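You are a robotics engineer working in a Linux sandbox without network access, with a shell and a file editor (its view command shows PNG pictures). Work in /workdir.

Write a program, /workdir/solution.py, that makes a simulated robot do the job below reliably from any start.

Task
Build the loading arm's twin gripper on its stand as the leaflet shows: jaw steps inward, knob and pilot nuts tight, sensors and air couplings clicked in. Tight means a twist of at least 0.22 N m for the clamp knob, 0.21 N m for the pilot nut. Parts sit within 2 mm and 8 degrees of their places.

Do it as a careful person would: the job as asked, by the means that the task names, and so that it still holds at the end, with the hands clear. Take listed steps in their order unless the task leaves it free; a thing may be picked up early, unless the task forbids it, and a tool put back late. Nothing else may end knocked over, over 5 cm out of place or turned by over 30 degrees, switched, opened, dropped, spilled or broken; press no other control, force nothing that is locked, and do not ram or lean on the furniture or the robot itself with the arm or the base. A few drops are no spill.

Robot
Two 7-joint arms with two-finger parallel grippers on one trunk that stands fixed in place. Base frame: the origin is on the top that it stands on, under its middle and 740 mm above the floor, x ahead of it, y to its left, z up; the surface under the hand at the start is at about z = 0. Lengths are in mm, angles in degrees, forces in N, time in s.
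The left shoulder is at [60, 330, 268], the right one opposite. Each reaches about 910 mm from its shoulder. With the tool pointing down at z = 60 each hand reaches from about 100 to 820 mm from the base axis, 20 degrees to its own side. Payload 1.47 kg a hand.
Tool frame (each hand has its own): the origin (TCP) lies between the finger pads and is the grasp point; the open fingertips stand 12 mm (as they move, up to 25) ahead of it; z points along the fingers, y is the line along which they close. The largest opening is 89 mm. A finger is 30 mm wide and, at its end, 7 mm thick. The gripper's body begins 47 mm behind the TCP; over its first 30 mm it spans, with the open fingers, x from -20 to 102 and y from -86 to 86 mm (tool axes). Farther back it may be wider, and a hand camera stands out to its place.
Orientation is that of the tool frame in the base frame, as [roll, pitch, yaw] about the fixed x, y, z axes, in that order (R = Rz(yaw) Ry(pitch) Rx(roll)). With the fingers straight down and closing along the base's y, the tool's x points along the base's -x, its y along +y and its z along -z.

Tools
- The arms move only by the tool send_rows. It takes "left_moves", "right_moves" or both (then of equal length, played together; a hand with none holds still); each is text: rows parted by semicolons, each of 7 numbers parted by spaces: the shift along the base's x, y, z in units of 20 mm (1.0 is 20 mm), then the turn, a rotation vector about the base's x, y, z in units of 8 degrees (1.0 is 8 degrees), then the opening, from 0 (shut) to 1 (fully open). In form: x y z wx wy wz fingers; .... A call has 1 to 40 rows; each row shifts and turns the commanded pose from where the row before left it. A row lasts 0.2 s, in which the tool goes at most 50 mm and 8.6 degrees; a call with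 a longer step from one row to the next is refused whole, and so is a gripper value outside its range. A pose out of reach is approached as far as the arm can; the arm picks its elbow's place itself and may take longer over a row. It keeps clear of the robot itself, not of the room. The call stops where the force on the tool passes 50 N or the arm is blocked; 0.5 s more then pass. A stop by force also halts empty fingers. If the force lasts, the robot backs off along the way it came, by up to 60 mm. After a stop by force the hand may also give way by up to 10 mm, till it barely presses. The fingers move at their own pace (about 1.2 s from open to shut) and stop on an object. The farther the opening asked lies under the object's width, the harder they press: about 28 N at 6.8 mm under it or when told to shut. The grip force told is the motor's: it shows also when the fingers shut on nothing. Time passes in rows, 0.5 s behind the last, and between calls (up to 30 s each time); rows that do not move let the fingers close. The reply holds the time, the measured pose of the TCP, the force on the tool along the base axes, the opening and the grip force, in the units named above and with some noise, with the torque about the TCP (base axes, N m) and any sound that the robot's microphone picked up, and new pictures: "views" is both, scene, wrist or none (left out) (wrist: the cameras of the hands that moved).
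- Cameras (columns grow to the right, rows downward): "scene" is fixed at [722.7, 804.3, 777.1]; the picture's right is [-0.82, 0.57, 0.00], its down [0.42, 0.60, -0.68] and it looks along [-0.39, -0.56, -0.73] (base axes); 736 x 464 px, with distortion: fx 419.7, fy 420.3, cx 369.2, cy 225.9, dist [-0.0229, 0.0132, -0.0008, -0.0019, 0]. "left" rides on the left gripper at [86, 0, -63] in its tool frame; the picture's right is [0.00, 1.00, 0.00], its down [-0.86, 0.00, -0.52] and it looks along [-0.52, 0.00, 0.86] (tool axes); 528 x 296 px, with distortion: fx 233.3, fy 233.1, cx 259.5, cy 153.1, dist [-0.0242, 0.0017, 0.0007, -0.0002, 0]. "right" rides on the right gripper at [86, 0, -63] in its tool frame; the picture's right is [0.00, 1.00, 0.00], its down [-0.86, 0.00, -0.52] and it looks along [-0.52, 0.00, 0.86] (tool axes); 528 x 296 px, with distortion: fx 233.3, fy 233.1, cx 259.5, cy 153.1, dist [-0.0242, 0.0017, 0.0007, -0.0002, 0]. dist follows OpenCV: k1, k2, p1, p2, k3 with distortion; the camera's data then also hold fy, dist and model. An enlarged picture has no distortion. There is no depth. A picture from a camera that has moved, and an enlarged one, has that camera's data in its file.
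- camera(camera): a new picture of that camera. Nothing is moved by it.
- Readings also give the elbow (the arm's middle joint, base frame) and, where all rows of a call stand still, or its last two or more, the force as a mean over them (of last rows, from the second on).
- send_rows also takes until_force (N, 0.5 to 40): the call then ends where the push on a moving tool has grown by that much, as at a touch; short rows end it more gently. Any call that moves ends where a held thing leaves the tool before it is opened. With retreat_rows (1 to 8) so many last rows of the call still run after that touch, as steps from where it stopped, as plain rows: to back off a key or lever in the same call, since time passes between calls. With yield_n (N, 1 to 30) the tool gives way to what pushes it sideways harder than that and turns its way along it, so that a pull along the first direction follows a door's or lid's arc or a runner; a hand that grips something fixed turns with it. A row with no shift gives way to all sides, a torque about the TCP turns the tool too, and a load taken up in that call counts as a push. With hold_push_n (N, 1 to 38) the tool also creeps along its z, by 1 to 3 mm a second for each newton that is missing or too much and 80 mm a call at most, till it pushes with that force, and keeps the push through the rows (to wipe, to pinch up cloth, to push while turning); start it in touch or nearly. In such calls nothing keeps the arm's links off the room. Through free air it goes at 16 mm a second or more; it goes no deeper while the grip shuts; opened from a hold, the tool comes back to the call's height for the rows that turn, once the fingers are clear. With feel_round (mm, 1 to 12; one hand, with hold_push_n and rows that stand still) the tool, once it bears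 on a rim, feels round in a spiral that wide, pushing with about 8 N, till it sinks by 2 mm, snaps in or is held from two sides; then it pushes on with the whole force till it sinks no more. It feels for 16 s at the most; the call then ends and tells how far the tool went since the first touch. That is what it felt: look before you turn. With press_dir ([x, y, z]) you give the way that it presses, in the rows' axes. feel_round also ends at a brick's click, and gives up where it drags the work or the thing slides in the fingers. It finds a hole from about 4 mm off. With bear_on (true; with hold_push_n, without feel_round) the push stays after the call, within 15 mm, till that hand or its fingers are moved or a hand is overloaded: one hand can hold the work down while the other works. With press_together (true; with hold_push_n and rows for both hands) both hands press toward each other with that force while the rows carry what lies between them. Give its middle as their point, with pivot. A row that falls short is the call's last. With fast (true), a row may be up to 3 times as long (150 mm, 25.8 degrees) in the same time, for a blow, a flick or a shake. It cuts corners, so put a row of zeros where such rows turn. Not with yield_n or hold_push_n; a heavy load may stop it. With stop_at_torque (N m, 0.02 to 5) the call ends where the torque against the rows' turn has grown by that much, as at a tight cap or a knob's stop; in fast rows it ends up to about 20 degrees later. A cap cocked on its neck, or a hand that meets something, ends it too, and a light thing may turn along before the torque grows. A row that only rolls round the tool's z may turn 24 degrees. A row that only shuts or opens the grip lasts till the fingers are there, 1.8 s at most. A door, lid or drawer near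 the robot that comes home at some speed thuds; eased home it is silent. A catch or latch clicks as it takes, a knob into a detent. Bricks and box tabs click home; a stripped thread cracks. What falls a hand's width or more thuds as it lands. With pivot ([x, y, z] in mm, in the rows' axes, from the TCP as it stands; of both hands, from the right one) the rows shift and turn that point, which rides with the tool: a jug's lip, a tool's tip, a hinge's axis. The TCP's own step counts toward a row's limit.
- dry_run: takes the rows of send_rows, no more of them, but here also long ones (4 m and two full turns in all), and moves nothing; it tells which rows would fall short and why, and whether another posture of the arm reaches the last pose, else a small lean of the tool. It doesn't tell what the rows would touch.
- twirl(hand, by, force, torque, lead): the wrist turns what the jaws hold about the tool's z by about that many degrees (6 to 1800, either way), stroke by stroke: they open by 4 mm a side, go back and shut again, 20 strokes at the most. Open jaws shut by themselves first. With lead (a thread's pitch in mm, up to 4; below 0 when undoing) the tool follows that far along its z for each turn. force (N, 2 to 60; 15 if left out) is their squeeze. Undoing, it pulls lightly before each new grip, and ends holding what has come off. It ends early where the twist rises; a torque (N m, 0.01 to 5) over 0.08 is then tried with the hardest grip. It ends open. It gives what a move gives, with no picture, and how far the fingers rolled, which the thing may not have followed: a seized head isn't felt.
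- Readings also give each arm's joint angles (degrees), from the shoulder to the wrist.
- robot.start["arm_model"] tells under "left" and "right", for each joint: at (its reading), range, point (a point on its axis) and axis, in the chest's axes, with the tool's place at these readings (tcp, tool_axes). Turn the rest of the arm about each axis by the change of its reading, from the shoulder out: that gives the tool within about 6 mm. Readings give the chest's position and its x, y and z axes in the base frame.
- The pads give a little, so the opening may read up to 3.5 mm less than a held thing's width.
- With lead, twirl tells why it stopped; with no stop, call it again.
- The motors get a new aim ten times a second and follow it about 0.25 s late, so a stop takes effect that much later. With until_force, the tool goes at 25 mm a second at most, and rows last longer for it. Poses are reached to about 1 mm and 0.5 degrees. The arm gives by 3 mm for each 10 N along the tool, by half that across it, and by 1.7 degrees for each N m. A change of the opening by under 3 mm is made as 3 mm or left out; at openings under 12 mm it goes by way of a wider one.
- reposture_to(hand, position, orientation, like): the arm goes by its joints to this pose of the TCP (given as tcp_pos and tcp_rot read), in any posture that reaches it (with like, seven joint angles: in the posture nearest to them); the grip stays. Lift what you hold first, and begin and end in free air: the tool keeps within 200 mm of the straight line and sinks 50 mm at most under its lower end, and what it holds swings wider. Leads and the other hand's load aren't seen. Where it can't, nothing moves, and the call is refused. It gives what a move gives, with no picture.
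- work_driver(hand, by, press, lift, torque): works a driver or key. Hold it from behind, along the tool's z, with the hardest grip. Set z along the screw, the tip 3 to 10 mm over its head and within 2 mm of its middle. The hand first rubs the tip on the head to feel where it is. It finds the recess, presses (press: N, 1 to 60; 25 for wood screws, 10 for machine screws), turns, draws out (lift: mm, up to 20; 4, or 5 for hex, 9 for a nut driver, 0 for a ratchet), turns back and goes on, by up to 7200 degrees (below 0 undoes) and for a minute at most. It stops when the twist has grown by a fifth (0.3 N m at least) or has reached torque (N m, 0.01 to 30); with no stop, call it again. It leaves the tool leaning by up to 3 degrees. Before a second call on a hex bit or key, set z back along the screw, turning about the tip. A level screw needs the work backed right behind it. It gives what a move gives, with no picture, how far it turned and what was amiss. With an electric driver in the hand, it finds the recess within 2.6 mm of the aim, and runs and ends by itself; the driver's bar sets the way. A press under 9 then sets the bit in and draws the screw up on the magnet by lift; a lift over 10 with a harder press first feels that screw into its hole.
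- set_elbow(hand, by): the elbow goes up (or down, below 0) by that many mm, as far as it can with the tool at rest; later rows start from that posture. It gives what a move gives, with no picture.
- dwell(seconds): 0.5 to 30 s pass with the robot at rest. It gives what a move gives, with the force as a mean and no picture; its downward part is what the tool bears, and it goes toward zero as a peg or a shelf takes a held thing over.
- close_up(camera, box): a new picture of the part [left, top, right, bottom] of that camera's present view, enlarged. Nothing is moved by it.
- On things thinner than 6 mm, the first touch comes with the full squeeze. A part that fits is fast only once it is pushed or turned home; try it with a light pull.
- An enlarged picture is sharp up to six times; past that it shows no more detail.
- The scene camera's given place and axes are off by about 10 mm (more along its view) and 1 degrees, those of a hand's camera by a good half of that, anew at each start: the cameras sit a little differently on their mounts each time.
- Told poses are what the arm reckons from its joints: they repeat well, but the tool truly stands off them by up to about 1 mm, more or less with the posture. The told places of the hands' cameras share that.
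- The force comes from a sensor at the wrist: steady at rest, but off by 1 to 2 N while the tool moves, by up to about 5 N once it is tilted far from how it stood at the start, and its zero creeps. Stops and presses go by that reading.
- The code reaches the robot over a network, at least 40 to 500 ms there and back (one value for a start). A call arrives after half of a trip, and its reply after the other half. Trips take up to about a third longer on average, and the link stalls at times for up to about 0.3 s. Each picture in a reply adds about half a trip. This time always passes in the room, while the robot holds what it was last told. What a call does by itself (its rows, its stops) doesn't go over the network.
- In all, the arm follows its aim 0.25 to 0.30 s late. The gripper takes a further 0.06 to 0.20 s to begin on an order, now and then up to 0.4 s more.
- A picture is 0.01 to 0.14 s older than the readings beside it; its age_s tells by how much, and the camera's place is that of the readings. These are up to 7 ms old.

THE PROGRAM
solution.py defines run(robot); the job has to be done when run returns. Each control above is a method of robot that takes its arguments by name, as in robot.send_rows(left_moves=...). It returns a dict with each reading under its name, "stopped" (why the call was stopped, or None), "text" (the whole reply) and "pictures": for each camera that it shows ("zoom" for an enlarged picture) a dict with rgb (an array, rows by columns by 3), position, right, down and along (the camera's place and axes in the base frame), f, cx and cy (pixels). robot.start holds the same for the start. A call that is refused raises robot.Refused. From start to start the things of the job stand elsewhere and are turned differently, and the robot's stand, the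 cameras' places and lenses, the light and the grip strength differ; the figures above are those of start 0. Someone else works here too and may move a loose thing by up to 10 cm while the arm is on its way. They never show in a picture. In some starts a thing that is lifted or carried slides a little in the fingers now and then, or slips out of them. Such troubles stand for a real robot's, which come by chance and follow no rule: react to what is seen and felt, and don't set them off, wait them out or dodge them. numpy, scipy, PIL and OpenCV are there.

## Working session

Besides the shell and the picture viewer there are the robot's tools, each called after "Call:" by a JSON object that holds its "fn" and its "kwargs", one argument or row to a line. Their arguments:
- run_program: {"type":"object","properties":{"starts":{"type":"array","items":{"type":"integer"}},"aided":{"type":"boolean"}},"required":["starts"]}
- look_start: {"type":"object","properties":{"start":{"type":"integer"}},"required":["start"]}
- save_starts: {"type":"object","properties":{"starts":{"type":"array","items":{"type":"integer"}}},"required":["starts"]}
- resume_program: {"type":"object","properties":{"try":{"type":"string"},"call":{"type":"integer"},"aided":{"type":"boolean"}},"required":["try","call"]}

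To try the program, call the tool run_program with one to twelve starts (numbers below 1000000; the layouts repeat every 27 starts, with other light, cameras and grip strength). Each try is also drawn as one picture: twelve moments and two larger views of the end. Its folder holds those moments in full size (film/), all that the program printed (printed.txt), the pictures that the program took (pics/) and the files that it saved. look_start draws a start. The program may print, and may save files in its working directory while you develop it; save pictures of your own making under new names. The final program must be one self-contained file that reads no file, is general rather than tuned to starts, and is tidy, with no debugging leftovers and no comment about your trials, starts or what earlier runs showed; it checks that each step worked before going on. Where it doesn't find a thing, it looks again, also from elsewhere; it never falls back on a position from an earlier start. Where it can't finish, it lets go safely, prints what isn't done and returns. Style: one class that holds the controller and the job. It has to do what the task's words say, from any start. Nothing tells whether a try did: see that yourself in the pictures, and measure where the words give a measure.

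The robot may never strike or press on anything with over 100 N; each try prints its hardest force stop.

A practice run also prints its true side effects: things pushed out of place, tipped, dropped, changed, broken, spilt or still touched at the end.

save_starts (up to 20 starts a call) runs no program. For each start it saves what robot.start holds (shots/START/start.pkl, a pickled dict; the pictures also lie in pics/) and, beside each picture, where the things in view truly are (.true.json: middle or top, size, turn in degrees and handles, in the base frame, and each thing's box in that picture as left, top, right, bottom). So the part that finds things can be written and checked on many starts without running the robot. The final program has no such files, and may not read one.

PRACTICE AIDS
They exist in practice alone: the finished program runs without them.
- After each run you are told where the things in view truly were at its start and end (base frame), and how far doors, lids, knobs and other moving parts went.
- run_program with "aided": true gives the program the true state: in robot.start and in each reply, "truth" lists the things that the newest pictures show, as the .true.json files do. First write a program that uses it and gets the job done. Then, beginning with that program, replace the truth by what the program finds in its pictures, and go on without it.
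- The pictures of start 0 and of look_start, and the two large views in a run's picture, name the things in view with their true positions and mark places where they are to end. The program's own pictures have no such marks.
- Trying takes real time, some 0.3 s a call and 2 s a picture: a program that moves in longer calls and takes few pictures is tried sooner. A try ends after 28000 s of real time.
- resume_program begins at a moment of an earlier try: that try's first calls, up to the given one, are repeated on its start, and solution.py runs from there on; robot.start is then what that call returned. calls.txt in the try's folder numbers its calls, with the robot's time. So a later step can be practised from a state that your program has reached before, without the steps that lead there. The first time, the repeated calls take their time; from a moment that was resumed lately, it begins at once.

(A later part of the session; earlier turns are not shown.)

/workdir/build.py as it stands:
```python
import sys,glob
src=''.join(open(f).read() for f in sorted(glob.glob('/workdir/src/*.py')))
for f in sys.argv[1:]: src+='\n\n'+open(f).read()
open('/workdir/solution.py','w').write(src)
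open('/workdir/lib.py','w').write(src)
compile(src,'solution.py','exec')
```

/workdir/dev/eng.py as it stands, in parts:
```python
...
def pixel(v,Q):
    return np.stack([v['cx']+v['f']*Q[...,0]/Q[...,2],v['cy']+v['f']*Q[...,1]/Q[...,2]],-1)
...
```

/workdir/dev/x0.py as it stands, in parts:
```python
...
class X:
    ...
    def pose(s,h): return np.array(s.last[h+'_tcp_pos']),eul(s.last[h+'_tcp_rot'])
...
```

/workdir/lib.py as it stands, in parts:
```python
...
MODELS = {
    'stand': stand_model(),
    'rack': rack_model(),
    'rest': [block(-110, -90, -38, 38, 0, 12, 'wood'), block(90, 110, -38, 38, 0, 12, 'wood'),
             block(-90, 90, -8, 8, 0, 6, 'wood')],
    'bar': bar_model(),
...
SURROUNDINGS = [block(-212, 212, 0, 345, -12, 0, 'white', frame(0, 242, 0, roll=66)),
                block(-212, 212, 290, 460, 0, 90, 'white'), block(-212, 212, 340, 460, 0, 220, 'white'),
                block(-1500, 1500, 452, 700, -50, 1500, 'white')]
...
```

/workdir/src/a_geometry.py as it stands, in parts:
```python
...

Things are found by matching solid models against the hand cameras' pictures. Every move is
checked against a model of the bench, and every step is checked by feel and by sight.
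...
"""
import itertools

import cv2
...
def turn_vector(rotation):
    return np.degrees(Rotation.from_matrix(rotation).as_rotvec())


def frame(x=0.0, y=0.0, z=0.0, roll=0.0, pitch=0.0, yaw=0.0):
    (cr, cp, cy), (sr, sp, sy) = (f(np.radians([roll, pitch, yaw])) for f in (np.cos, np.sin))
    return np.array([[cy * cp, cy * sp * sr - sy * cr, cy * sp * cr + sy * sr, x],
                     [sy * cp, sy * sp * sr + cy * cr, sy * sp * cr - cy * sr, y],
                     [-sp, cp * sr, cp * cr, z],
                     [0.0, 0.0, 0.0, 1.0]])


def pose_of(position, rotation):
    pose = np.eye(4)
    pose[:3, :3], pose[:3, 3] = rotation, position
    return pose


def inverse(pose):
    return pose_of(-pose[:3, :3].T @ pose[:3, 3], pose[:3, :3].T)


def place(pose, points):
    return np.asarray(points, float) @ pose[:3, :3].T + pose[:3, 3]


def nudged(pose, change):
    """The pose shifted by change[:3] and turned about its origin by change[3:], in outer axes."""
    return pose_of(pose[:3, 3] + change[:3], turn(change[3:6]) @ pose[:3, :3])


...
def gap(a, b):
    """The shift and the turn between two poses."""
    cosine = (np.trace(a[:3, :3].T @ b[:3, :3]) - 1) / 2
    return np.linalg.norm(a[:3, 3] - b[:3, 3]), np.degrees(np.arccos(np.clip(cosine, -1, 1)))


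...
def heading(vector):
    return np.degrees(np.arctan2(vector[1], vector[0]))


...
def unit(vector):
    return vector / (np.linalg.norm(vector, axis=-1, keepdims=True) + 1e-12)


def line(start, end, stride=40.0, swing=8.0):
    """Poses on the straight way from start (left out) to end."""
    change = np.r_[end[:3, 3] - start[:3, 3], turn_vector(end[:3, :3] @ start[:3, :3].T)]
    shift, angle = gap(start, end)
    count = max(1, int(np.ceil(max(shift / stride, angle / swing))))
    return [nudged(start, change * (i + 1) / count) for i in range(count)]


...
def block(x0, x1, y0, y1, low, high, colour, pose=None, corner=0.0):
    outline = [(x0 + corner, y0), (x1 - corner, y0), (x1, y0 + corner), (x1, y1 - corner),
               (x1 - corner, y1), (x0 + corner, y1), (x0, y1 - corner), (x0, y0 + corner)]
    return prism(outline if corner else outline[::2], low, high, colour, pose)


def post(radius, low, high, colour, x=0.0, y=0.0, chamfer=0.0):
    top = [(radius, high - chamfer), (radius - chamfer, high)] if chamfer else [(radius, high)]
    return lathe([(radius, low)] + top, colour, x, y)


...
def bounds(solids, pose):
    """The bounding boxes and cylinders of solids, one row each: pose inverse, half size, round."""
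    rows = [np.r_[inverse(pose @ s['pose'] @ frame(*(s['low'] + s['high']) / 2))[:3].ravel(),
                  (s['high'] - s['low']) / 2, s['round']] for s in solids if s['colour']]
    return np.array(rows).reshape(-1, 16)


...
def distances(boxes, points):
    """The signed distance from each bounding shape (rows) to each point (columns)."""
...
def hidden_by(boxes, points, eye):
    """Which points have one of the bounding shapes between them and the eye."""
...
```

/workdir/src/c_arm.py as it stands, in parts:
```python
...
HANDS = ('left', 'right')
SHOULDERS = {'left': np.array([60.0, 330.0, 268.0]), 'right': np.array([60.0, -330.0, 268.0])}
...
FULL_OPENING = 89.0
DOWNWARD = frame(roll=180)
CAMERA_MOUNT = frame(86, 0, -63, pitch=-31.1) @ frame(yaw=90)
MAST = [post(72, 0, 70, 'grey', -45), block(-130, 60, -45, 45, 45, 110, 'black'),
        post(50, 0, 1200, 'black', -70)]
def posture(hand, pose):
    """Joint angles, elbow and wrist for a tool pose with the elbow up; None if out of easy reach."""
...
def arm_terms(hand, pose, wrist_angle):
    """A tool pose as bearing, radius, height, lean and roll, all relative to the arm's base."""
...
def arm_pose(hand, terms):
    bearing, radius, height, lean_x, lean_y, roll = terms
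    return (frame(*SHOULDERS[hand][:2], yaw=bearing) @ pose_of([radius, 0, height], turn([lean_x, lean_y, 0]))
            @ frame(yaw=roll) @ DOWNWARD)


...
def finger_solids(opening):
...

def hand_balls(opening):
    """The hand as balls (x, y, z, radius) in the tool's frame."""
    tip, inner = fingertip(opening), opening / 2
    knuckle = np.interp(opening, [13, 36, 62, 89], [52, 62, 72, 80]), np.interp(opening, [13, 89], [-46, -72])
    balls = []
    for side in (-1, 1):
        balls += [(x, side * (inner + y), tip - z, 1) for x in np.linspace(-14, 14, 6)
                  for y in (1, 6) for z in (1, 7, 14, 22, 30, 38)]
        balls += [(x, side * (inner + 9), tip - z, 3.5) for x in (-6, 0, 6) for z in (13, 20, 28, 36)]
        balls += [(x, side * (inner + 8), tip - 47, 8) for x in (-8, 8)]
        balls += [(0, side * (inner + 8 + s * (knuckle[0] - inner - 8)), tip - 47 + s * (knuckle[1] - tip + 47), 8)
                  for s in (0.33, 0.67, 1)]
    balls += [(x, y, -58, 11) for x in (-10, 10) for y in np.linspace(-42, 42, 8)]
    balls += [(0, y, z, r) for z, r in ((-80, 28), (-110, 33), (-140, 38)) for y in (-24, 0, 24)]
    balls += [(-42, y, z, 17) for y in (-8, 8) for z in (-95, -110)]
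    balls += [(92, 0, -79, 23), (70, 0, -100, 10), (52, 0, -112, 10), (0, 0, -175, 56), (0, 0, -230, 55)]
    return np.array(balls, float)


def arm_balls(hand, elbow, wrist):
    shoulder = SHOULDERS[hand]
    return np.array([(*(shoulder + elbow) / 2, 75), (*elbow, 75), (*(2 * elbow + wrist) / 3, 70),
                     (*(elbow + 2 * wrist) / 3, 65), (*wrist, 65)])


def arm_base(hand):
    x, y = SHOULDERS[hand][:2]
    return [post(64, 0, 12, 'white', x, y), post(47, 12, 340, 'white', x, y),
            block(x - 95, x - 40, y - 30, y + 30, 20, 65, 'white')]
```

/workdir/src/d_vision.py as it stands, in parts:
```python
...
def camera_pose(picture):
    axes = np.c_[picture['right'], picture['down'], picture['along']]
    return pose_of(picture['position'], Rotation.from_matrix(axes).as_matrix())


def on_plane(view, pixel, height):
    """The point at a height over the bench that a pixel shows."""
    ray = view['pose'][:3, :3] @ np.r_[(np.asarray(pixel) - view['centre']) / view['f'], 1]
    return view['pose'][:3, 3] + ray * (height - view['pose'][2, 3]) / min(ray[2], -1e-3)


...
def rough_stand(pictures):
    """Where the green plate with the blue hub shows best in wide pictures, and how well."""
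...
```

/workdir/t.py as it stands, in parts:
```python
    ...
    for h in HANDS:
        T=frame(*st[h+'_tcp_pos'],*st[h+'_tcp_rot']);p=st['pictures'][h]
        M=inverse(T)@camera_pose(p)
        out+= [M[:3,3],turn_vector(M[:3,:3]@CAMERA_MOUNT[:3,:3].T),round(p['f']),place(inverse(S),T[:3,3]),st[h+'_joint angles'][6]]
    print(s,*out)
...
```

```bash
cd /workdir; cat >> src/c_arm.py <<'E'
def rows(start, poses, opening):
    """The text of the rows that lead from start through poses."""
    steps = [np.r_[(b[:3, 3] - a[:3, 3]) / 20, turn_vector(b[:3, :3] @ a[:3, :3].T) / 8, opening / FULL_OPENING]
             for a, b in zip([start] + poses, poses)]
    return ';'.join(' '.join(f'{value:.5f}' for value in step) for step in steps)


def sweep(hand, start, end):
    """Poses on the way between two sets of arm terms, a row apart."""
    change = end - start
    shift = np.linalg.norm([np.radians(change[0]) * max(start[1], end[1]), change[1], change[2]])
    angle = np.linalg.norm([abs(change[0] + change[5]), np.hypot(*change[3:5])]) + abs(change[0]) / 3
    count = int(np.ceil(max(shift / 42, angle / 7.5) - 0.01))
    return [arm_pose(hand, start + change * (i + 1) / count) for i in range(count)]


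def clearance(hand, pose, balls, boxes):
    """The least gap between the arm, with balls on its tool, and the bench or bounding shapes."""
    found = posture(hand, pose)
    if found is None:
        return -np.inf
    centres, links = place(pose, balls[:, :3]), arm_balls(hand, *found[1:])
    near = np.vstack([boxes[distances(boxes, pose[None, :3, 3])[:, 0] < 330], OWN_BASE[hand]])
    return min((distances(near, centres) - balls[:, 3]).min(), (centres[:, 2] - balls[:, 3]).min(),
               (distances(boxes, links[:, :3]) - links[:, 3]).min())


def route(hand, start, wrist_angle, goal, balls, boxes, margin=14.0):
    """The lowest free way from start to goal as poses a row apart; None if there is none."""
    rooms = [clearance(hand, pose, balls, boxes) for pose in (start, goal)]
    if rooms[1] < 0:
        return None

    def free(pose):
        wanted = min(room - 1 + 0.15 * gap(pose, end)[0] for room, end in zip(rooms, (start, goal)))
        return clearance(hand, pose, balls, boxes) >= min(margin, wanted)

    first, last = arm_terms(hand, start, wrist_angle), arm_terms(hand, goal, posture(hand, goal)[0][6])
    low, high = sorted([first[2], last[2]])
    detours = [(height, widest, upright) for height in (low, high, high + 30, high + 70, high + 120, high + 200, 420)
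               for widest, upright in ((900, 1), (600, 1), (480, 0), (360, 0), (250, 0))]
    for detour in [None] + detours:
        corners = [first, last]
        if detour:
            height, widest, upright = detour
            tops = [np.r_[end[:2], max(end[2], min(height, end[2] + widest / 4)), end[3:]] for end in corners]
            inner = [np.r_[end[0], np.clip(end[1], 240, widest), max(end[2], height), upright * end[3:5], end[5]]
                     for end in corners]
            corners = [first, tops[0], *inner, tops[1], last]
        legs = [leg for leg in (sweep(hand, a, b) for a, b in zip(corners, corners[1:])) if leg]
        poses = [pose for leg in legs for pose in leg]
        halves = (line(a, b, gap(a, b)[0] / 2 + 0.01, 90)[0] for a, b in zip([start] + poses, poses))
        if all(map(free, poses[::3])) and all(map(free, poses)) and all(map(free, halves)):
            return [pose for leg in legs for pose in leg + leg[-1:]] or [goal]
    return None


E
python3 - <<'E'
import re
s=open('/workdir/src/c_arm.py').read()
s=s.replace("""            block(x - 95, x - 40, y - 30, y + 30, 20, 65, 'white')]

""","""            block(x - 95, x - 40, y - 30, y + 30, 20, 65, 'white')]


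OWN_BASE = {hand: bounds(arm_base(hand), frame()) for hand in HANDS}

""")
s=s.replace("def hand_balls(opening):","@functools.lru_cache(maxsize=None)\ndef hand_balls(opening):")
open('/workdir/src/c_arm.py','w').write(s)
s=open('/workdir/src/a_geometry.py').read()
s=s.replace("import itertools\n","import functools\nimport itertools\n")
open('/workdir/src/a_geometry.py','w').write(s)
E
cat > src/m_controller.py <<'E'
# ---------------------------------------------------------------- the controller and the job

SIGHT = unit(CAMERA_MOUNT[:3, :3] @ [0, -0.18, 1])      # from a hand's camera, just over its fingers


class Setback(Exception):
    """A step did not go as planned."""


def vantage(point, yaw, lean, distance):
    """The tool's pose from which its camera sees a point; a lean lifts the camera's side."""
    rotation = (frame(yaw=yaw, pitch=-lean) @ DOWNWARD)[:3, :3]
    return pose_of(point - rotation @ (CAMERA_MOUNT[:3, 3] + distance * SIGHT), rotation)


def thing_at(kind, pose):
    return dict(kind=kind, pose=pose, boxes=bounds(MODELS[kind], pose))


class GripperBuilder:
    """Drives the two arms and builds the twin gripper."""

    def __init__(self, robot):
        self.robot = robot
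        self.readings = dict(robot.start)
        self.aim = {hand: self.tool(hand) for hand in HANDS}    # the commanded poses
        self.arrivals = dict.fromkeys(HANDS, 1)                 # readings that each aim rests on
        self.opening = dict.fromkeys(HANDS, FULL_OPENING)
        self.lens = {hand: frame() for hand in HANDS}           # true camera in the told camera's frame
        self.stand = None
        self.main = self.side = None
        self.things = []

    # ------------------------------------------------------------ moving

    def call(self, control, **arguments):
        reply = getattr(self.robot, control)(**arguments)
        self.readings.update(reply)
        return reply

    def tool(self, hand):
        return frame(*self.readings[f'{hand}_tcp_pos'], *self.readings[f'{hand}_tcp_rot'])

    def width(self, hand):
        return self.readings[f'{hand}_width']

    def wrist_angle(self, hand):
        return self.readings[f'{hand}_joint angles'][6]

    def reset_aim(self, hand):
        self.aim[hand], self.arrivals[hand] = self.tool(hand), 1

    def follow(self, hand, poses, opening=None, **options):
        """Takes the tool through poses that lie a row apart; tells whether it got to the last."""
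        if opening is not None:
            self.opening[hand] = opening
        for first in range(0, len(poses), 40):
            batch = poses[first:first + 40]
            moves = {f'{hand}_moves': rows(self.aim[hand], batch, self.opening[hand])}
            stopped = self.call('send_rows', views='none', **moves, **options)['stopped']
            shift, angle = gap(self.tool(hand), batch[-1])
            if stopped or shift > 4 or angle > 2.5:
                self.reset_aim(hand)
                return False
            self.arrivals[hand] += 1
            self.aim[hand] = blend(batch[-1], self.tool(hand), 1 / min(self.arrivals[hand], 6))
        return True

    def obstacles(self, hand):
        """Bounding shapes of all that a hand and its arm must keep clear of."""
        other = HANDS[hand == 'left']
        tool, found = self.tool(other), posture(other, self.tool(other))
        balls = np.array([(0, 0, -40, 90), (80, 0, -80, 45), (0, 0, -140, 70), (0, 0, -230, 65)], float)
        balls[:, :3] = place(tool, balls[:, :3])
        wrist = found[2] if found else balls[-1, :3]
        balls = np.vstack([balls, arm_balls(other, np.array(self.readings[f'{other}_elbow']), wrist)])
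        arm = [post(r, z - r, z + r, 'white', x, y) for x, y, z, r in balls]
        return np.vstack([bounds(MAST + arm, frame()), OWN_BASE[other], bounds(SURROUNDINGS, self.stand),
                          bounds(MODELS['stand'], self.stand)] + [thing['boxes'] for thing in self.things])

    def way_to(self, hand, goal, boxes):
        return route(hand, self.aim[hand], self.wrist_angle(hand), goal, hand_balls(FULL_OPENING), boxes)

    def travel(self, hand, goals, opening=None):
        """Takes a hand by a free way to the first of the goals that it can get to; tells whether it did."""
        boxes = self.obstacles(hand)
        for goal in goals:
            poses = self.way_to(hand, goal, boxes)
            if poses and self.follow(hand, poses, opening):
                return True
        return False

    def unwind(self, hand):
        """Turns a hand's camera away from its own arm, which leaves the wrist free both ways."""
        terms = arm_terms(hand, self.tool(hand), 0)
        goal = arm_pose(hand, [terms[0], np.clip(terms[1], 260, 520), max(terms[2], 340), 0, 0, 0])
        angles = Rotation.from_matrix(goal[:3, :3]).as_euler('xyz', degrees=True)
        self.call('reposture_to', hand=hand, position=goal[:3, 3].tolist(), orientation=angles.tolist(),
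                  like=posture(hand, goal)[0].tolist())
        self.reset_aim(hand)

    def park(self, hand):
        """Folds an arm up high, away from the other arm, the stand and the wall."""
        def merit(pose):
            wall = min(420 - place(inverse(self.stand) @ pose, [100, 0, 0])[1], 100)
            other = SHOULDERS[HANDS[hand == 'left']]
            return 4 * wall + gap(pose, self.stand)[0] + np.linalg.norm(pose[:3, 3] - other)

        goals = [arm_pose(hand, [bearing, 240, 540, 0, 0, 0]) for bearing in range(-90, 91, 15)]
        if not self.travel(hand, sorted(goals, key=merit, reverse=True)):
            raise Setback(f'the {hand} arm finds no way to rest')

    # ------------------------------------------------------------ looking

    def look(self, hand, point=None, zoom=1.0, middle=None):
        """An enlarged picture from a hand's camera, about a point or a pixel."""
        wide, tool = self.robot.start['pictures'][hand], self.tool(hand)
        size = np.array(wide['rgb'].shape[1::-1], float)
        if point is not None:
            local = place(inverse(tool @ CAMERA_MOUNT), point)
            middle = [wide['cx'], wide['cy']] + wide['f'] * local[:2] / max(local[2], 1)
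        corner = np.clip((size / 2 if middle is None else middle) - size / zoom / 2, 0, size - size / zoom)
        picture = self.robot.close_up(camera=hand, box=[*corner, *(corner + size / zoom)])['pictures']['zoom']
        return view_of(picture, self.lens[hand], tool, self.width(hand))

    def find_stand(self):
        pictures = self.robot.start['pictures']
        self.stand, score = rough_stand([pictures['scene']])
        ahead = {hand: place(inverse(self.stand), SHOULDERS[hand])[1] for hand in HANDS}
        self.main, self.side = sorted(HANDS, key=ahead.get)
E
cat >> src/a_geometry.py <<'E'
E
python3 - <<'E'
s=open('/workdir/src/a_geometry.py').read()
s=s.replace('''def line(start, end, stride=40.0, swing=8.0):
    """Poses on the straight way from start (left out) to end."""
    change = np.r_[end[:3, 3] - start[:3, 3], turn_vector(end[:3, :3] @ start[:3, :3].T)]
    shift, angle = gap(start, end)
    count = max(1, int(np.ceil(max(shift / stride, angle / swing))))
    return [nudged(start, change * (i + 1) / count) for i in range(count)]
''','''def blend(start, end, share):
    return nudged(start, share * np.r_[end[:3, 3] - start[:3, 3], turn_vector(end[:3, :3] @ start[:3, :3].T)])


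def line(start, end, stride=40.0, swing=8.0):
    """Poses on the straight way from start (left out) to end."""
    shift, angle = gap(start, end)
    count = max(1, int(np.ceil(max(shift / stride, angle / swing))))
    return [blend(start, end, (i + 1) / count) for i in range(count)]
''')
open('/workdir/src/a_geometry.py','w').write(s)
s=open('/workdir/src/c_arm.py').read()
s=s.replace("halves = (line(a, b, gap(a, b)[0] / 2 + 0.01, 90)[0] for","halves = (blend(a, b, 0.5) for")
open('/workdir/src/c_arm.py','w').write(s)
s=open('/workdir/src/d_vision.py').read()
s=s.replace('''def on_plane(''','''def view_of(picture, lens, tool, opening):
    """A picture made ready for matching."""
    raw = picture['rgb'].astype(np.float32)
    image = cv2.GaussianBlur(raw, (0, 0), 0.9)
    return dict(image=image, grain=1.0 + np.median(np.abs(raw - image)), f=picture['f'],
                centre=np.array([picture['cx'], picture['cy']]), pose=camera_pose(picture) @ lens,
                tool=tool, opening=opening, fingers=bounds(finger_solids(opening), tool))


def on_plane(''')
open('/workdir/src/d_vision.py','w').write(s)
E
cat > dev/h_survey.py <<'E'
import pickle, time
def run(robot):
    b=GripperBuilder(robot); n=[0]; t0=time.time()
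    cu=robot.close_up
    def keep(tag,hand,**k):
        class R:
            start=robot.start
            def close_up(s,**a):
                r=robot.close_up(**a); s.p=r['pictures']['zoom']; return r
        r=R(); b.robot=r; v=b.look(hand,**k); b.robot=robot
        pickle.dump(dict(pic=dict(r.p),tool=v['tool'],opening=v['opening'],hand=hand,stand=b.stand,joints=b.readings[hand+'_joint angles']),open('v%02d_%s.pkl'%(n[0],tag),'wb')); n[0]+=1
        return v
    def rep(tag,h): print(tag,h,b.readings['t'],round(time.time()-t0),b.readings[h+'_tcp_pos'],b.readings[h+'_joint angles'],np.round(posture(h,b.tool(h))[0]) if posture(h,b.tool(h)) else None,b.readings['stopped'],flush=True)
    b.find_stand()
    b.things=[dict(boxes=bounds([block(-700,700,-400,450,0,50,'white'),block(-200,200,20,240,0,105,'white')],b.stand))]
    b.unwind(b.side);rep('unw',b.side)
    keep('fing',b.side,middle=(260,235),zoom=1.7)
    b.park(b.side);rep('park',b.side)
    h=b.main
    b.unwind(h);rep('unw',h)
    keep('fing',h,middle=(260,235),zoom=1.7)
    c=place(b.stand,[0,0,20]);out=heading(c-SHOULDERS[h])
    for u,yaw,lean in((0,0,15),(-60,-70,0),(60,-135,-10),(60,70,25),(-60,135,5)):
        p=place(b.stand,[u,0,20])
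        ok=b.travel(h,[vantage(p,out+yaw*k,lean*j,d) for k,j,d in((1,1,230),(1,0,240),(.8,0,260))]);rep('cal %s'%ok,h)
        keep('cal',h)
    keep('fing',h,middle=(260,235),zoom=1.7)
    b.follow(h,[b.aim[h]],40);keep('fing',h,middle=(260,215),zoom=2.5)
    b.follow(h,[b.aim[h]],89)
    grid=place(b.stand,[(u,v,10) for u in range(-560,681,40) for v in range(-320,401,40)])
    fixed=np.vstack([bounds(MAST,frame()),*OWN_BASE.values(),bounds(SURROUNDINGS,b.stand)])
    grid=grid[(distances(fixed,grid).min(0)>15)&(grid[:,0]>-60)]
    boxes=b.obstacles(h)
    cands=[arm_pose(h,[be,r,z,0,-le,ro]) for be in range(-160,161,20) for r,z,le,ro in((260,280,0,0),(260,280,25,0),(400,280,18,0),(520,260,18,0),(620,260,30,0),(700,280,45,0),(300,260,10,90),(300,260,10,-90))]
    cands=[c for c in cands if clearance(h,c,hand_balls(89.),boxes)>25]
    def cover(c):
        cam=c@CAMERA_MOUNT;l=place(inverse(cam),grid);px=[260,153]+233*l[:,:2]/np.maximum(l[:,2:],1);d=np.linalg.norm(l,axis=1)
        return (px[:,0]>20)&(px[:,0]<508)&(px[:,1]>20)&(px[:,1]<178)&(d<560)&(cam[2,3]/d>.6)&~hidden_by(fixed,grid,cam[:3,3])
    cov=np.array([cover(c) for c in cands]);un=np.ones(len(grid),bool)
    print('cands',len(cands),'grid',len(grid),'coverable',cov.any(0).sum())
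    for i in range(9):
        gain=(cov&un).sum(1)
        if gain.max()<6:break
        k=np.argmax(gain/(1+np.array([gap(c,b.aim[h])[0] for c in cands])/1200))
        ok=b.travel(h,[cands[k]]);rep('survey %s %d'%(ok,gain[k]),h)
        if ok:
            un&=~cov[k]
            for m in((0,0),(528,0)):keep('sur',h,middle=m,zoom=1.5)
        cov[k]=False
    print('left',un.sum())
E
python3 build.py dev/h_survey.py
cat > dev/fake.py <<'E'
# kinematic stand-in robot for checking code paths offline
import pickle,numpy as np,lib
from lib import *
class Fake:
    class Refused(Exception):pass
    def __init__(s,n):
        s.start=pickle.load(open(f'/workdir/shots/{n}/start.pkl','rb'));s.r={k:v for k,v in s.start.items() if k!='pictures'}
        s.T={h:frame(*s.r[h+'_tcp_pos'],*s.r[h+'_tcp_rot']) for h in HANDS}
    def put(s,h):
        T=s.T[h];s.r[h+'_tcp_pos']=T[:3,3].round(1).tolist();s.r[h+'_tcp_rot']=Rotation.from_matrix(T[:3,:3]).as_euler('xyz',degrees=True).tolist()
        p=posture(h,T)
        if p: s.r[h+'_joint angles']=p[0].round().tolist();s.r[h+'_elbow']=p[1].tolist()
        return dict(s.r)
    def reposture_to(s,hand,position,orientation,like): s.T[hand]=frame(*position,*orientation);s.r['t']+=3;return s.put(hand)
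    def send_rows(s,left_moves=None,right_moves=None,**k):
        h='left' if left_moves else 'right';R=(left_moves or right_moves).split(';');assert len(R)<=40
        for r in R:
            v=np.array(r.split(),float);assert np.linalg.norm(v[:3])<=2.5 and np.linalg.norm(v[3:6])*8<=8.6,v
            s.T[h]=nudged(s.T[h],v[:6]*[20,20,20,8,8,8]);s.r[h+'_width']=v[6]*89
        s.r['t']+=1+.2*len(R);return s.put(h)
    def close_up(s,camera,box): return dict(pictures=dict(zoom=s.start['pictures'][camera]))
E
mkdir -p /tmp/w; cd /tmp/w; time PYTHONPATH=/workdir:/workdir/dev python3 -c "
import lib,fake
for n in (0,1,8,14): print('==',n);lib.run(fake.Fake(n))" | cut -c1-150
```

```text
Traceback (most recent call last):
  File "<string>", line 2, in <module>
    import lib,fake
  File "/workdir/lib.py", line 10, in <module>
    import cv2
ModuleNotFoundError: No module named 'cv2'

real	0m0.065s
user	0m0.043s
sys	0m0.021s
```

```bash
echo $PYTHONPATH; cd /tmp/w; time PYTHONPATH=$PYTHONPATH:/workdir:/workdir/dev python3 -c "
import lib,fake
for n in (0,1,8,14): print('==',n);lib.run(fake.Fake(n))" | cut -c1-150
```

```text
== 0
unw right 3.0 0 [463.7, -2.2, 340.0] [39.0, 8.0, 0.0, 88.0, -0.0, 83.0, 0.0] [39.  8.  0. 88. -0. 83. -0.] None
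park right 6.2 0 [291.8, -267.9, 540.0] [15.0, -29.0, 0.0, 89.0, -0.0, 120.0, 0.0] [ 15. -29.   0.  89.  -0. 120.  -0.] None
unw left 9.2 0 [387.7, 442.7, 340.0] [-19.0, -26.0, 0.0, 123.0, 0.0, 82.0, -0.0] [-19. -26.   0. 123.   0.  82.  -0.] None
cal True left 12.0 0 [334.3, 234.2, 165.7] [19.0, -46.0, 0.0, 170.0, -0.0, 42.0, 0.0] [ 19. -46.   0. 170.  -0.  42.   0.] None
cal True left 15.2 0 [417.4, 266.4, 171.9] [10.0, -16.0, 0.0, 144.0, 0.0, 53.0, -79.0] [ 10. -16.   0. 144.   0.  53. -79.] None
cal True left 18.4 0 [312.3, 167.8, 170.2] [38.0, -34.0, 0.0, 159.0, -11.0, 52.0, -109.0] [  38.  -34.    0.  159.  -11.   52. -109.] None
cal True left 25.2 1 [289.7, 125.1, 156.0] [57.0, -21.0, 0.0, 151.0, -27.0, 61.0, 124.0] [ 57. -21.   0. 151. -27.  61. 124.] None
cal True left 28.6 1 [424.9, 247.0, 170.9] [15.0, -12.0, 0.0, 139.0, -5.0, 56.0, 133.0] [ 15. -12.   0. 139.  -5.  56. 133.] None
cands 98 grid 465 coverable 429
survey True 110 left 36.0 1 [304.3, 241.1, 280.0] [20.0, -71.0, 0.0, 164.0, -0.0, 62.0, 0.0] [ 20. -71.   0. 164.   0.  62.  -0.] None
survey True 66 left 38.0 1 [304.3, 241.1, 280.0] [20.0, -44.0, 0.0, 145.0, -0.0, 79.0, 0.0] [ 20. -44.   0. 145.  -0.  79.  -0.] None
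survey True 76 left 41.4 1 [548.6, 507.8, 260.0] [-20.0, -4.0, 0.0, 122.0, -0.0, 44.0, 0.0] [-20.  -4.   0. 122.  -0.  44.   0.] None
survey True 55 left 43.8 1 [680.0, 330.0, 260.0] [0.0, 9.0, 0.0, 112.0, -0.0, 28.0, 0.0] [ -0.   9.   0. 112.   0.  28.  -0.] None
survey True 52 left 49.4 1 [112.1, 34.5, 260.0] [80.0, -45.0, 0.0, 151.0, -0.0, 63.0, 90.0] [ 80. -45.   0. 151.  -0.  63.  90.] None
survey True 27 left 53.199999999999996 1 [150.3, -182.1, 260.0] [80.0, -4.0, 0.0, 122.0, -0.0, 44.0, 0.0] [ 80.  -4.   0. 122.   0.  44.  -0.] None
survey True 18 left 58.0 1 [460.0, 330.0, 280.0] [0.0, -29.0, 0.0, 141.0, -0.0, 50.0, 0.0] [  0. -29.   0. 141.  -0.  50.   0.] None
survey True 10 left 63.2 1 [289.8, 522.8, 260.0] [-40.0, -45.0, 0.0, 151.0, 0.0, 63.0, 90.0] [-40. -45.   0. 151.  -0.  63.  90.] None
survey True 6 left 67.60000000000001 1 [642.6, 542.1, 260.0] [-20.0, 9.0, 0.0, 112.0, 0.0, 28.0, -0.0] [-20.   9.   0. 112.   0.  28.  -0.] None
left 45
== 1
unw left 3.0 0 [462.5, 13.8, 340.0] [38.0, 7.0, 0.0, 90.0, 0.0, 83.0, -0.0] [38.  7.  0. 90.  0. 83. -0.] None
park left 6.2 0 [291.8, 267.9, 540.0] [15.0, -29.0, 0.0, 89.0, 0.0, 120.0, -0.0] [ 15. -29.   0.  89.   0. 120.  -0.] None
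unw right 9.2 0 [430.8, -407.5, 340.0] [-12.0, -19.0, 0.0, 118.0, -0.0, 81.0, 0.0] [-12. -19.   0. 118.  -0.  81.   0.] None
cal True right 12.0 0 [340.5, -207.3, 165.7] [24.0, -41.0, 0.0, 167.0, 0.0, 39.0, -0.0] [ 24. -41.   0. 167.   0.  39.  -0.] None
cal True right 15.2 0 [334.8, -144.7, 171.9] [34.0, -23.0, 0.0, 149.0, 0.0, 54.0, 80.0] [ 34. -23.   0. 149.   0.  54.  80.] None
cal True right 18.4 1 [414.2, -253.3, 170.2] [8.0, -20.0, 0.0, 149.0, 12.0, 47.0, 112.0] [  8. -20.   0. 149.  12.  47. 112.] None
cal True right 25.2 1 [426.7, -300.1, 156.0] [-8.0, -10.0, 0.0, 142.0, 29.0, 57.0, -120.0] [  -8.  -10.    0.  142.   29.   57. -120.] None
cal True right 28.6 1 [353.6, -153.8, 170.9] [29.0, -18.0, 0.0, 145.0, 5.0, 57.0, -132.0] [  29.  -18.    0.  145.    5.   57. -132.] None
cands 99 grid 503 coverable 448
survey True 114 right 35.6 1 [259.2, -162.9, 280.0] [40.0, -71.0, 0.0, 164.0, 0.0, 62.0, -0.0] [ 40. -71.   0. 164.   0.  62.  -0.] None
survey True 82 right 38.4 1 [341.9, -432.6, 260.0] [-20.0, -45.0, 0.0, 151.0, 0.0, 63.0, -90.0] [-20. -45.   0. 151.  -0.  63. -90.] None
survey True 83 right 42.199999999999996 1 [642.6, -542.1, 260.0] [-20.0, 9.0, 0.0, 112.0, 0.0, 28.0, -0.0] [-20.   9.   0. 112.   0.  28.  -0.] None
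survey True 53 right 47.8 1 [210.0, -70.2, 260.0] [60.0, -45.0, 0.0, 151.0, 0.0, 63.0, 90.0] [ 60. -45.   0. 151.   0.  63.  90.] None
survey True 28 right 51.599999999999994 1 [260.0, 16.4, 280.0] [60.0, -29.0, 0.0, 141.0, 0.0, 50.0, -0.0] [ 60. -29.   0. 141.   0.  50.  -0.] None
survey True 29 right 57.39999999999999 1 [360.0, -330.0, 260.0] [-0.0, -45.0, 0.0, 151.0, 0.0, 63.0, 90.0] [  0. -45.   0. 151.  -0.  63.  90.] None
survey True 19 right 61.19999999999999 1 [680.0, -330.0, 260.0] [-0.0, 9.0, 0.0, 112.0, -0.0, 28.0, 0.0] [  0.   9.   0. 112.  -0.  28.   0.] None
survey True 11 right 63.59999999999999 1 [548.6, -507.9, 260.0] [-20.0, -4.0, 0.0, 122.0, -0.0, 44.0, -0.0] [-20.  -4.   0. 122.   0.  44.  -0.] None
survey True 10 right 68.6 1 [190.0, -104.8, 280.0] [60.0, -44.0, 0.0, 145.0, -0.0, 79.0, -0.0] [ 60. -44.   0. 145.  -0.  79.   0.] None
left 74
== 8
unw right 3.0 0 [390.6, -29.1, 340.0] [42.0, -6.0, 0.0, 105.0, -0.0, 81.0, -0.0] [ 42.  -6.   0. 105.  -0.  81.  -0.] None
park right 5.8 0 [267.8, -210.0, 540.0] [30.0, -29.0, 0.0, 89.0, -0.0, 120.0, -0.0] [ 30. -29.   0.  89.  -0. 120.   0.] None
unw left 8.8 0 [429.3, 458.0, 342.8] [-19.0, -17.0, 0.0, 115.0, 0.0, 82.0, -0.0] [-19. -17.   0. 115.   0.  82.  -0.] None
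cal True left 11.600000000000001 0 [298.2, 270.5, 165.7] [14.0, -63.0, 0.0, 176.0, 0.0, 52.0, 0.0] [ 14. -63.   0. 176.   0.  52.  -0.] None
cal True left 14.8 0 [382.0, 306.4, 171.9] [4.0, -25.0, 0.0, 151.0, 0.0, 54.0, -80.0] [  4. -25.   0. 151.   0.  54. -80.] None
cal True left 18.0 0 [278.3, 206.0, 170.2] [37.0, -48.0, 0.0, 166.0, -11.0, 58.0, -107.0] [  37.  -48.    0.  166.  -11.   58. -107.] None
cal True left 24.8 0 [259.6, 161.4, 156.0] [58.0, -30.0, 0.0, 157.0, -25.0, 65.0, 128.0] [ 58. -30.   0. 157. -25.  65. 128.] None
cal True left 28.200000000000003 0 [391.3, 287.7, 170.9] [10.0, -20.0, 0.0, 146.0, -5.0, 57.0, 133.0] [ 10. -20.   0. 146.  -5.  57. 133.] None
cands 95 grid 451 coverable 428
survey True 110 left 35.800000000000004 1 [304.3, 241.0, 280.0] [20.0, -44.0, 0.0, 145.0, 0.0, 79.0, 0.0] [ 20. -44.   0. 145.   0.  79.   0.] None
survey True 75 left 37.800000000000004 1 [435.9, 193.2, 280.0] [20.0, -29.0, 0.0, 141.0, -0.0, 50.0, 0.0] [ 20. -29.   0. 141.   0.  50.  -0.] None
survey True 75 left 41.400000000000006 1 [642.6, 542.0, 260.0] [-20.0, 9.0, 0.0, 112.0, -0.0, 28.0, 0.0] [-20.   9.   0. 112.  -0.  28.   0.] None
survey True 53 left 44.800000000000004 1 [289.8, 522.8, 260.0] [-40.0, -45.0, 0.0, 151.0, 0.0, 63.0, -90.0] [-40. -45.   0. 151.  -0.  63. -90.] None
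survey True 54 left 49.00000000000001 1 [112.1, 34.6, 260.0] [80.0, -45.0, 0.0, 151.0, -0.0, 63.0, 90.0] [ 80. -45.   0. 151.   0.  63.  90.] None
survey True 22 left 51.00000000000001 1 [210.0, 70.2, 260.0] [60.0, -45.0, 0.0, 151.0, -0.0, 63.0, 90.0] [ 60. -45.   0. 151.   0.  63.  90.] None
survey True 17 left 56.00000000000001 1 [548.6, 507.8, 260.0] [-20.0, -4.0, 0.0, 122.0, 0.0, 44.0, 0.0] [-20.  -4.   0. 122.  -0.  44.   0.] None
survey True 6 left 58.400000000000006 1 [680.0, 330.0, 260.0] [0.0, 9.0, 0.0, 112.0, -0.0, 28.0, 0.0] [ -0.   9.   0. 112.   0.  28.  -0.] None
survey True 6 left 64.0 1 [129.4, -63.9, 280.0] [80.0, -29.0, 0.0, 141.0, -0.0, 50.0, 0.0] [ 80. -29.   0. 141.  -0.  50.   0.] None
left 33
== 14
unw left 3.0 0 [317.7, -45.9, 367.9] [56.0, -4.0, 0.0, 98.0, 0.0, 86.0, -0.0] [56. -4.  0. 98.  0. 86. -0.] None
park left 6.0 0 [267.8, 210.0, 540.0] [30.0, -29.0, 0.0, 89.0, 0.0, 120.0, -0.0] [ 30. -29.   0.  89.   0. 120.   0.] None
unw right 9.0 0 [337.2, -461.0, 360.9] [-25.0, -33.0, 0.0, 125.0, -0.0, 88.0, -0.0] [-25. -33.   0. 125.  -0.  88.  -0.] None
cal True right 11.6 0 [352.2, -295.1, 165.7] [7.0, -45.0, 0.0, 169.0, 0.0, 41.0, -0.0] [  7. -45.   0. 169.  -0.  41.   0.] None
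cal True right 14.8 0 [350.8, -244.0, 171.9] [16.0, -30.0, 0.0, 154.0, 0.0, 56.0, 80.0] [ 16. -30.   0. 154.   0.  56.  80.] None
cal True right 18.0 0 [423.5, -350.1, 170.2] [-7.0, -20.0, 0.0, 148.0, 12.0, 47.0, 113.0] [ -7. -20.   0. 148.  12.  47. 113.] None
cal True right 24.8 0 [421.9, -398.4, 156.0] [-24.0, -10.0, 0.0, 142.0, 30.0, 57.0, -119.0] [ -24.  -10.    0.  142.   30.   57. -119.] None
cal True right 28.200000000000003 0 [366.1, -258.2, 170.9] [11.0, -24.0, 0.0, 149.0, 4.0, 58.0, -133.0] [  11.  -24.    0.  149.    4.   58. -133.] No
cands 95 grid 507 coverable 452
survey True 110 right 35.2 1 [304.3, -241.1, 280.0] [20.0, -71.0, 0.0, 164.0, 0.0, 62.0, -0.0] [ 20. -71.   0. 164.   0.  62.  -0.] None
survey True 105 right 39.2 1 [642.6, -542.1, 260.0] [-20.0, 9.0, 0.0, 112.0, 0.0, 28.0, -0.0] [-20.   9.   0. 112.   0.  28.  -0.] None
survey True 72 right 43.6 1 [289.8, -522.8, 260.0] [-40.0, -45.0, 0.0, 151.0, 0.0, 63.0, 90.0] [-40. -45.   0. 151.  -0.  63.  90.] None
survey True 65 right 48.400000000000006 1 [210.0, -70.2, 260.0] [60.0, -45.0, 0.0, 151.0, -0.0, 63.0, 90.0] [ 60. -45.   0. 151.  -0.  63.  90.] None
survey True 27 right 50.400000000000006 1 [112.1, -34.6, 260.0] [80.0, -45.0, 0.0, 151.0, -0.0, 63.0, 90.0] [ 80. -45.   0. 151.   0.  63.  90.] None
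survey True 28 right 54.60000000000001 1 [360.0, -330.0, 260.0] [-0.0, -45.0, 0.0, 151.0, -0.0, 63.0, 90.0] [  0. -45.   0. 151.  -0.  63.  90.] None
survey True 12 right 58.400000000000006 1 [680.0, -330.0, 260.0] [-0.0, 9.0, 0.0, 112.0, -0.0, 28.0, 0.0] [  0.   9.   0. 112.  -0.  28.   0.] None
survey True 10 right 61.800000000000004 1 [304.3, -418.9, 280.0] [-20.0, -71.0, 0.0, 164.0, 0.0, 62.0, -0.0] [-20. -71.   0. 164.  -0.  62.   0.] None
survey True 7 right 64.4 1 [548.6, -507.9, 260.0] [-20.0, -4.0, 0.0, 122.0, -0.0, 44.0, 0.0] [-20.  -4.   0. 122.   0.  44.  -0.] None
left 71
real	0m5.584s
user	0m5.101s
sys	0m0.518s
```

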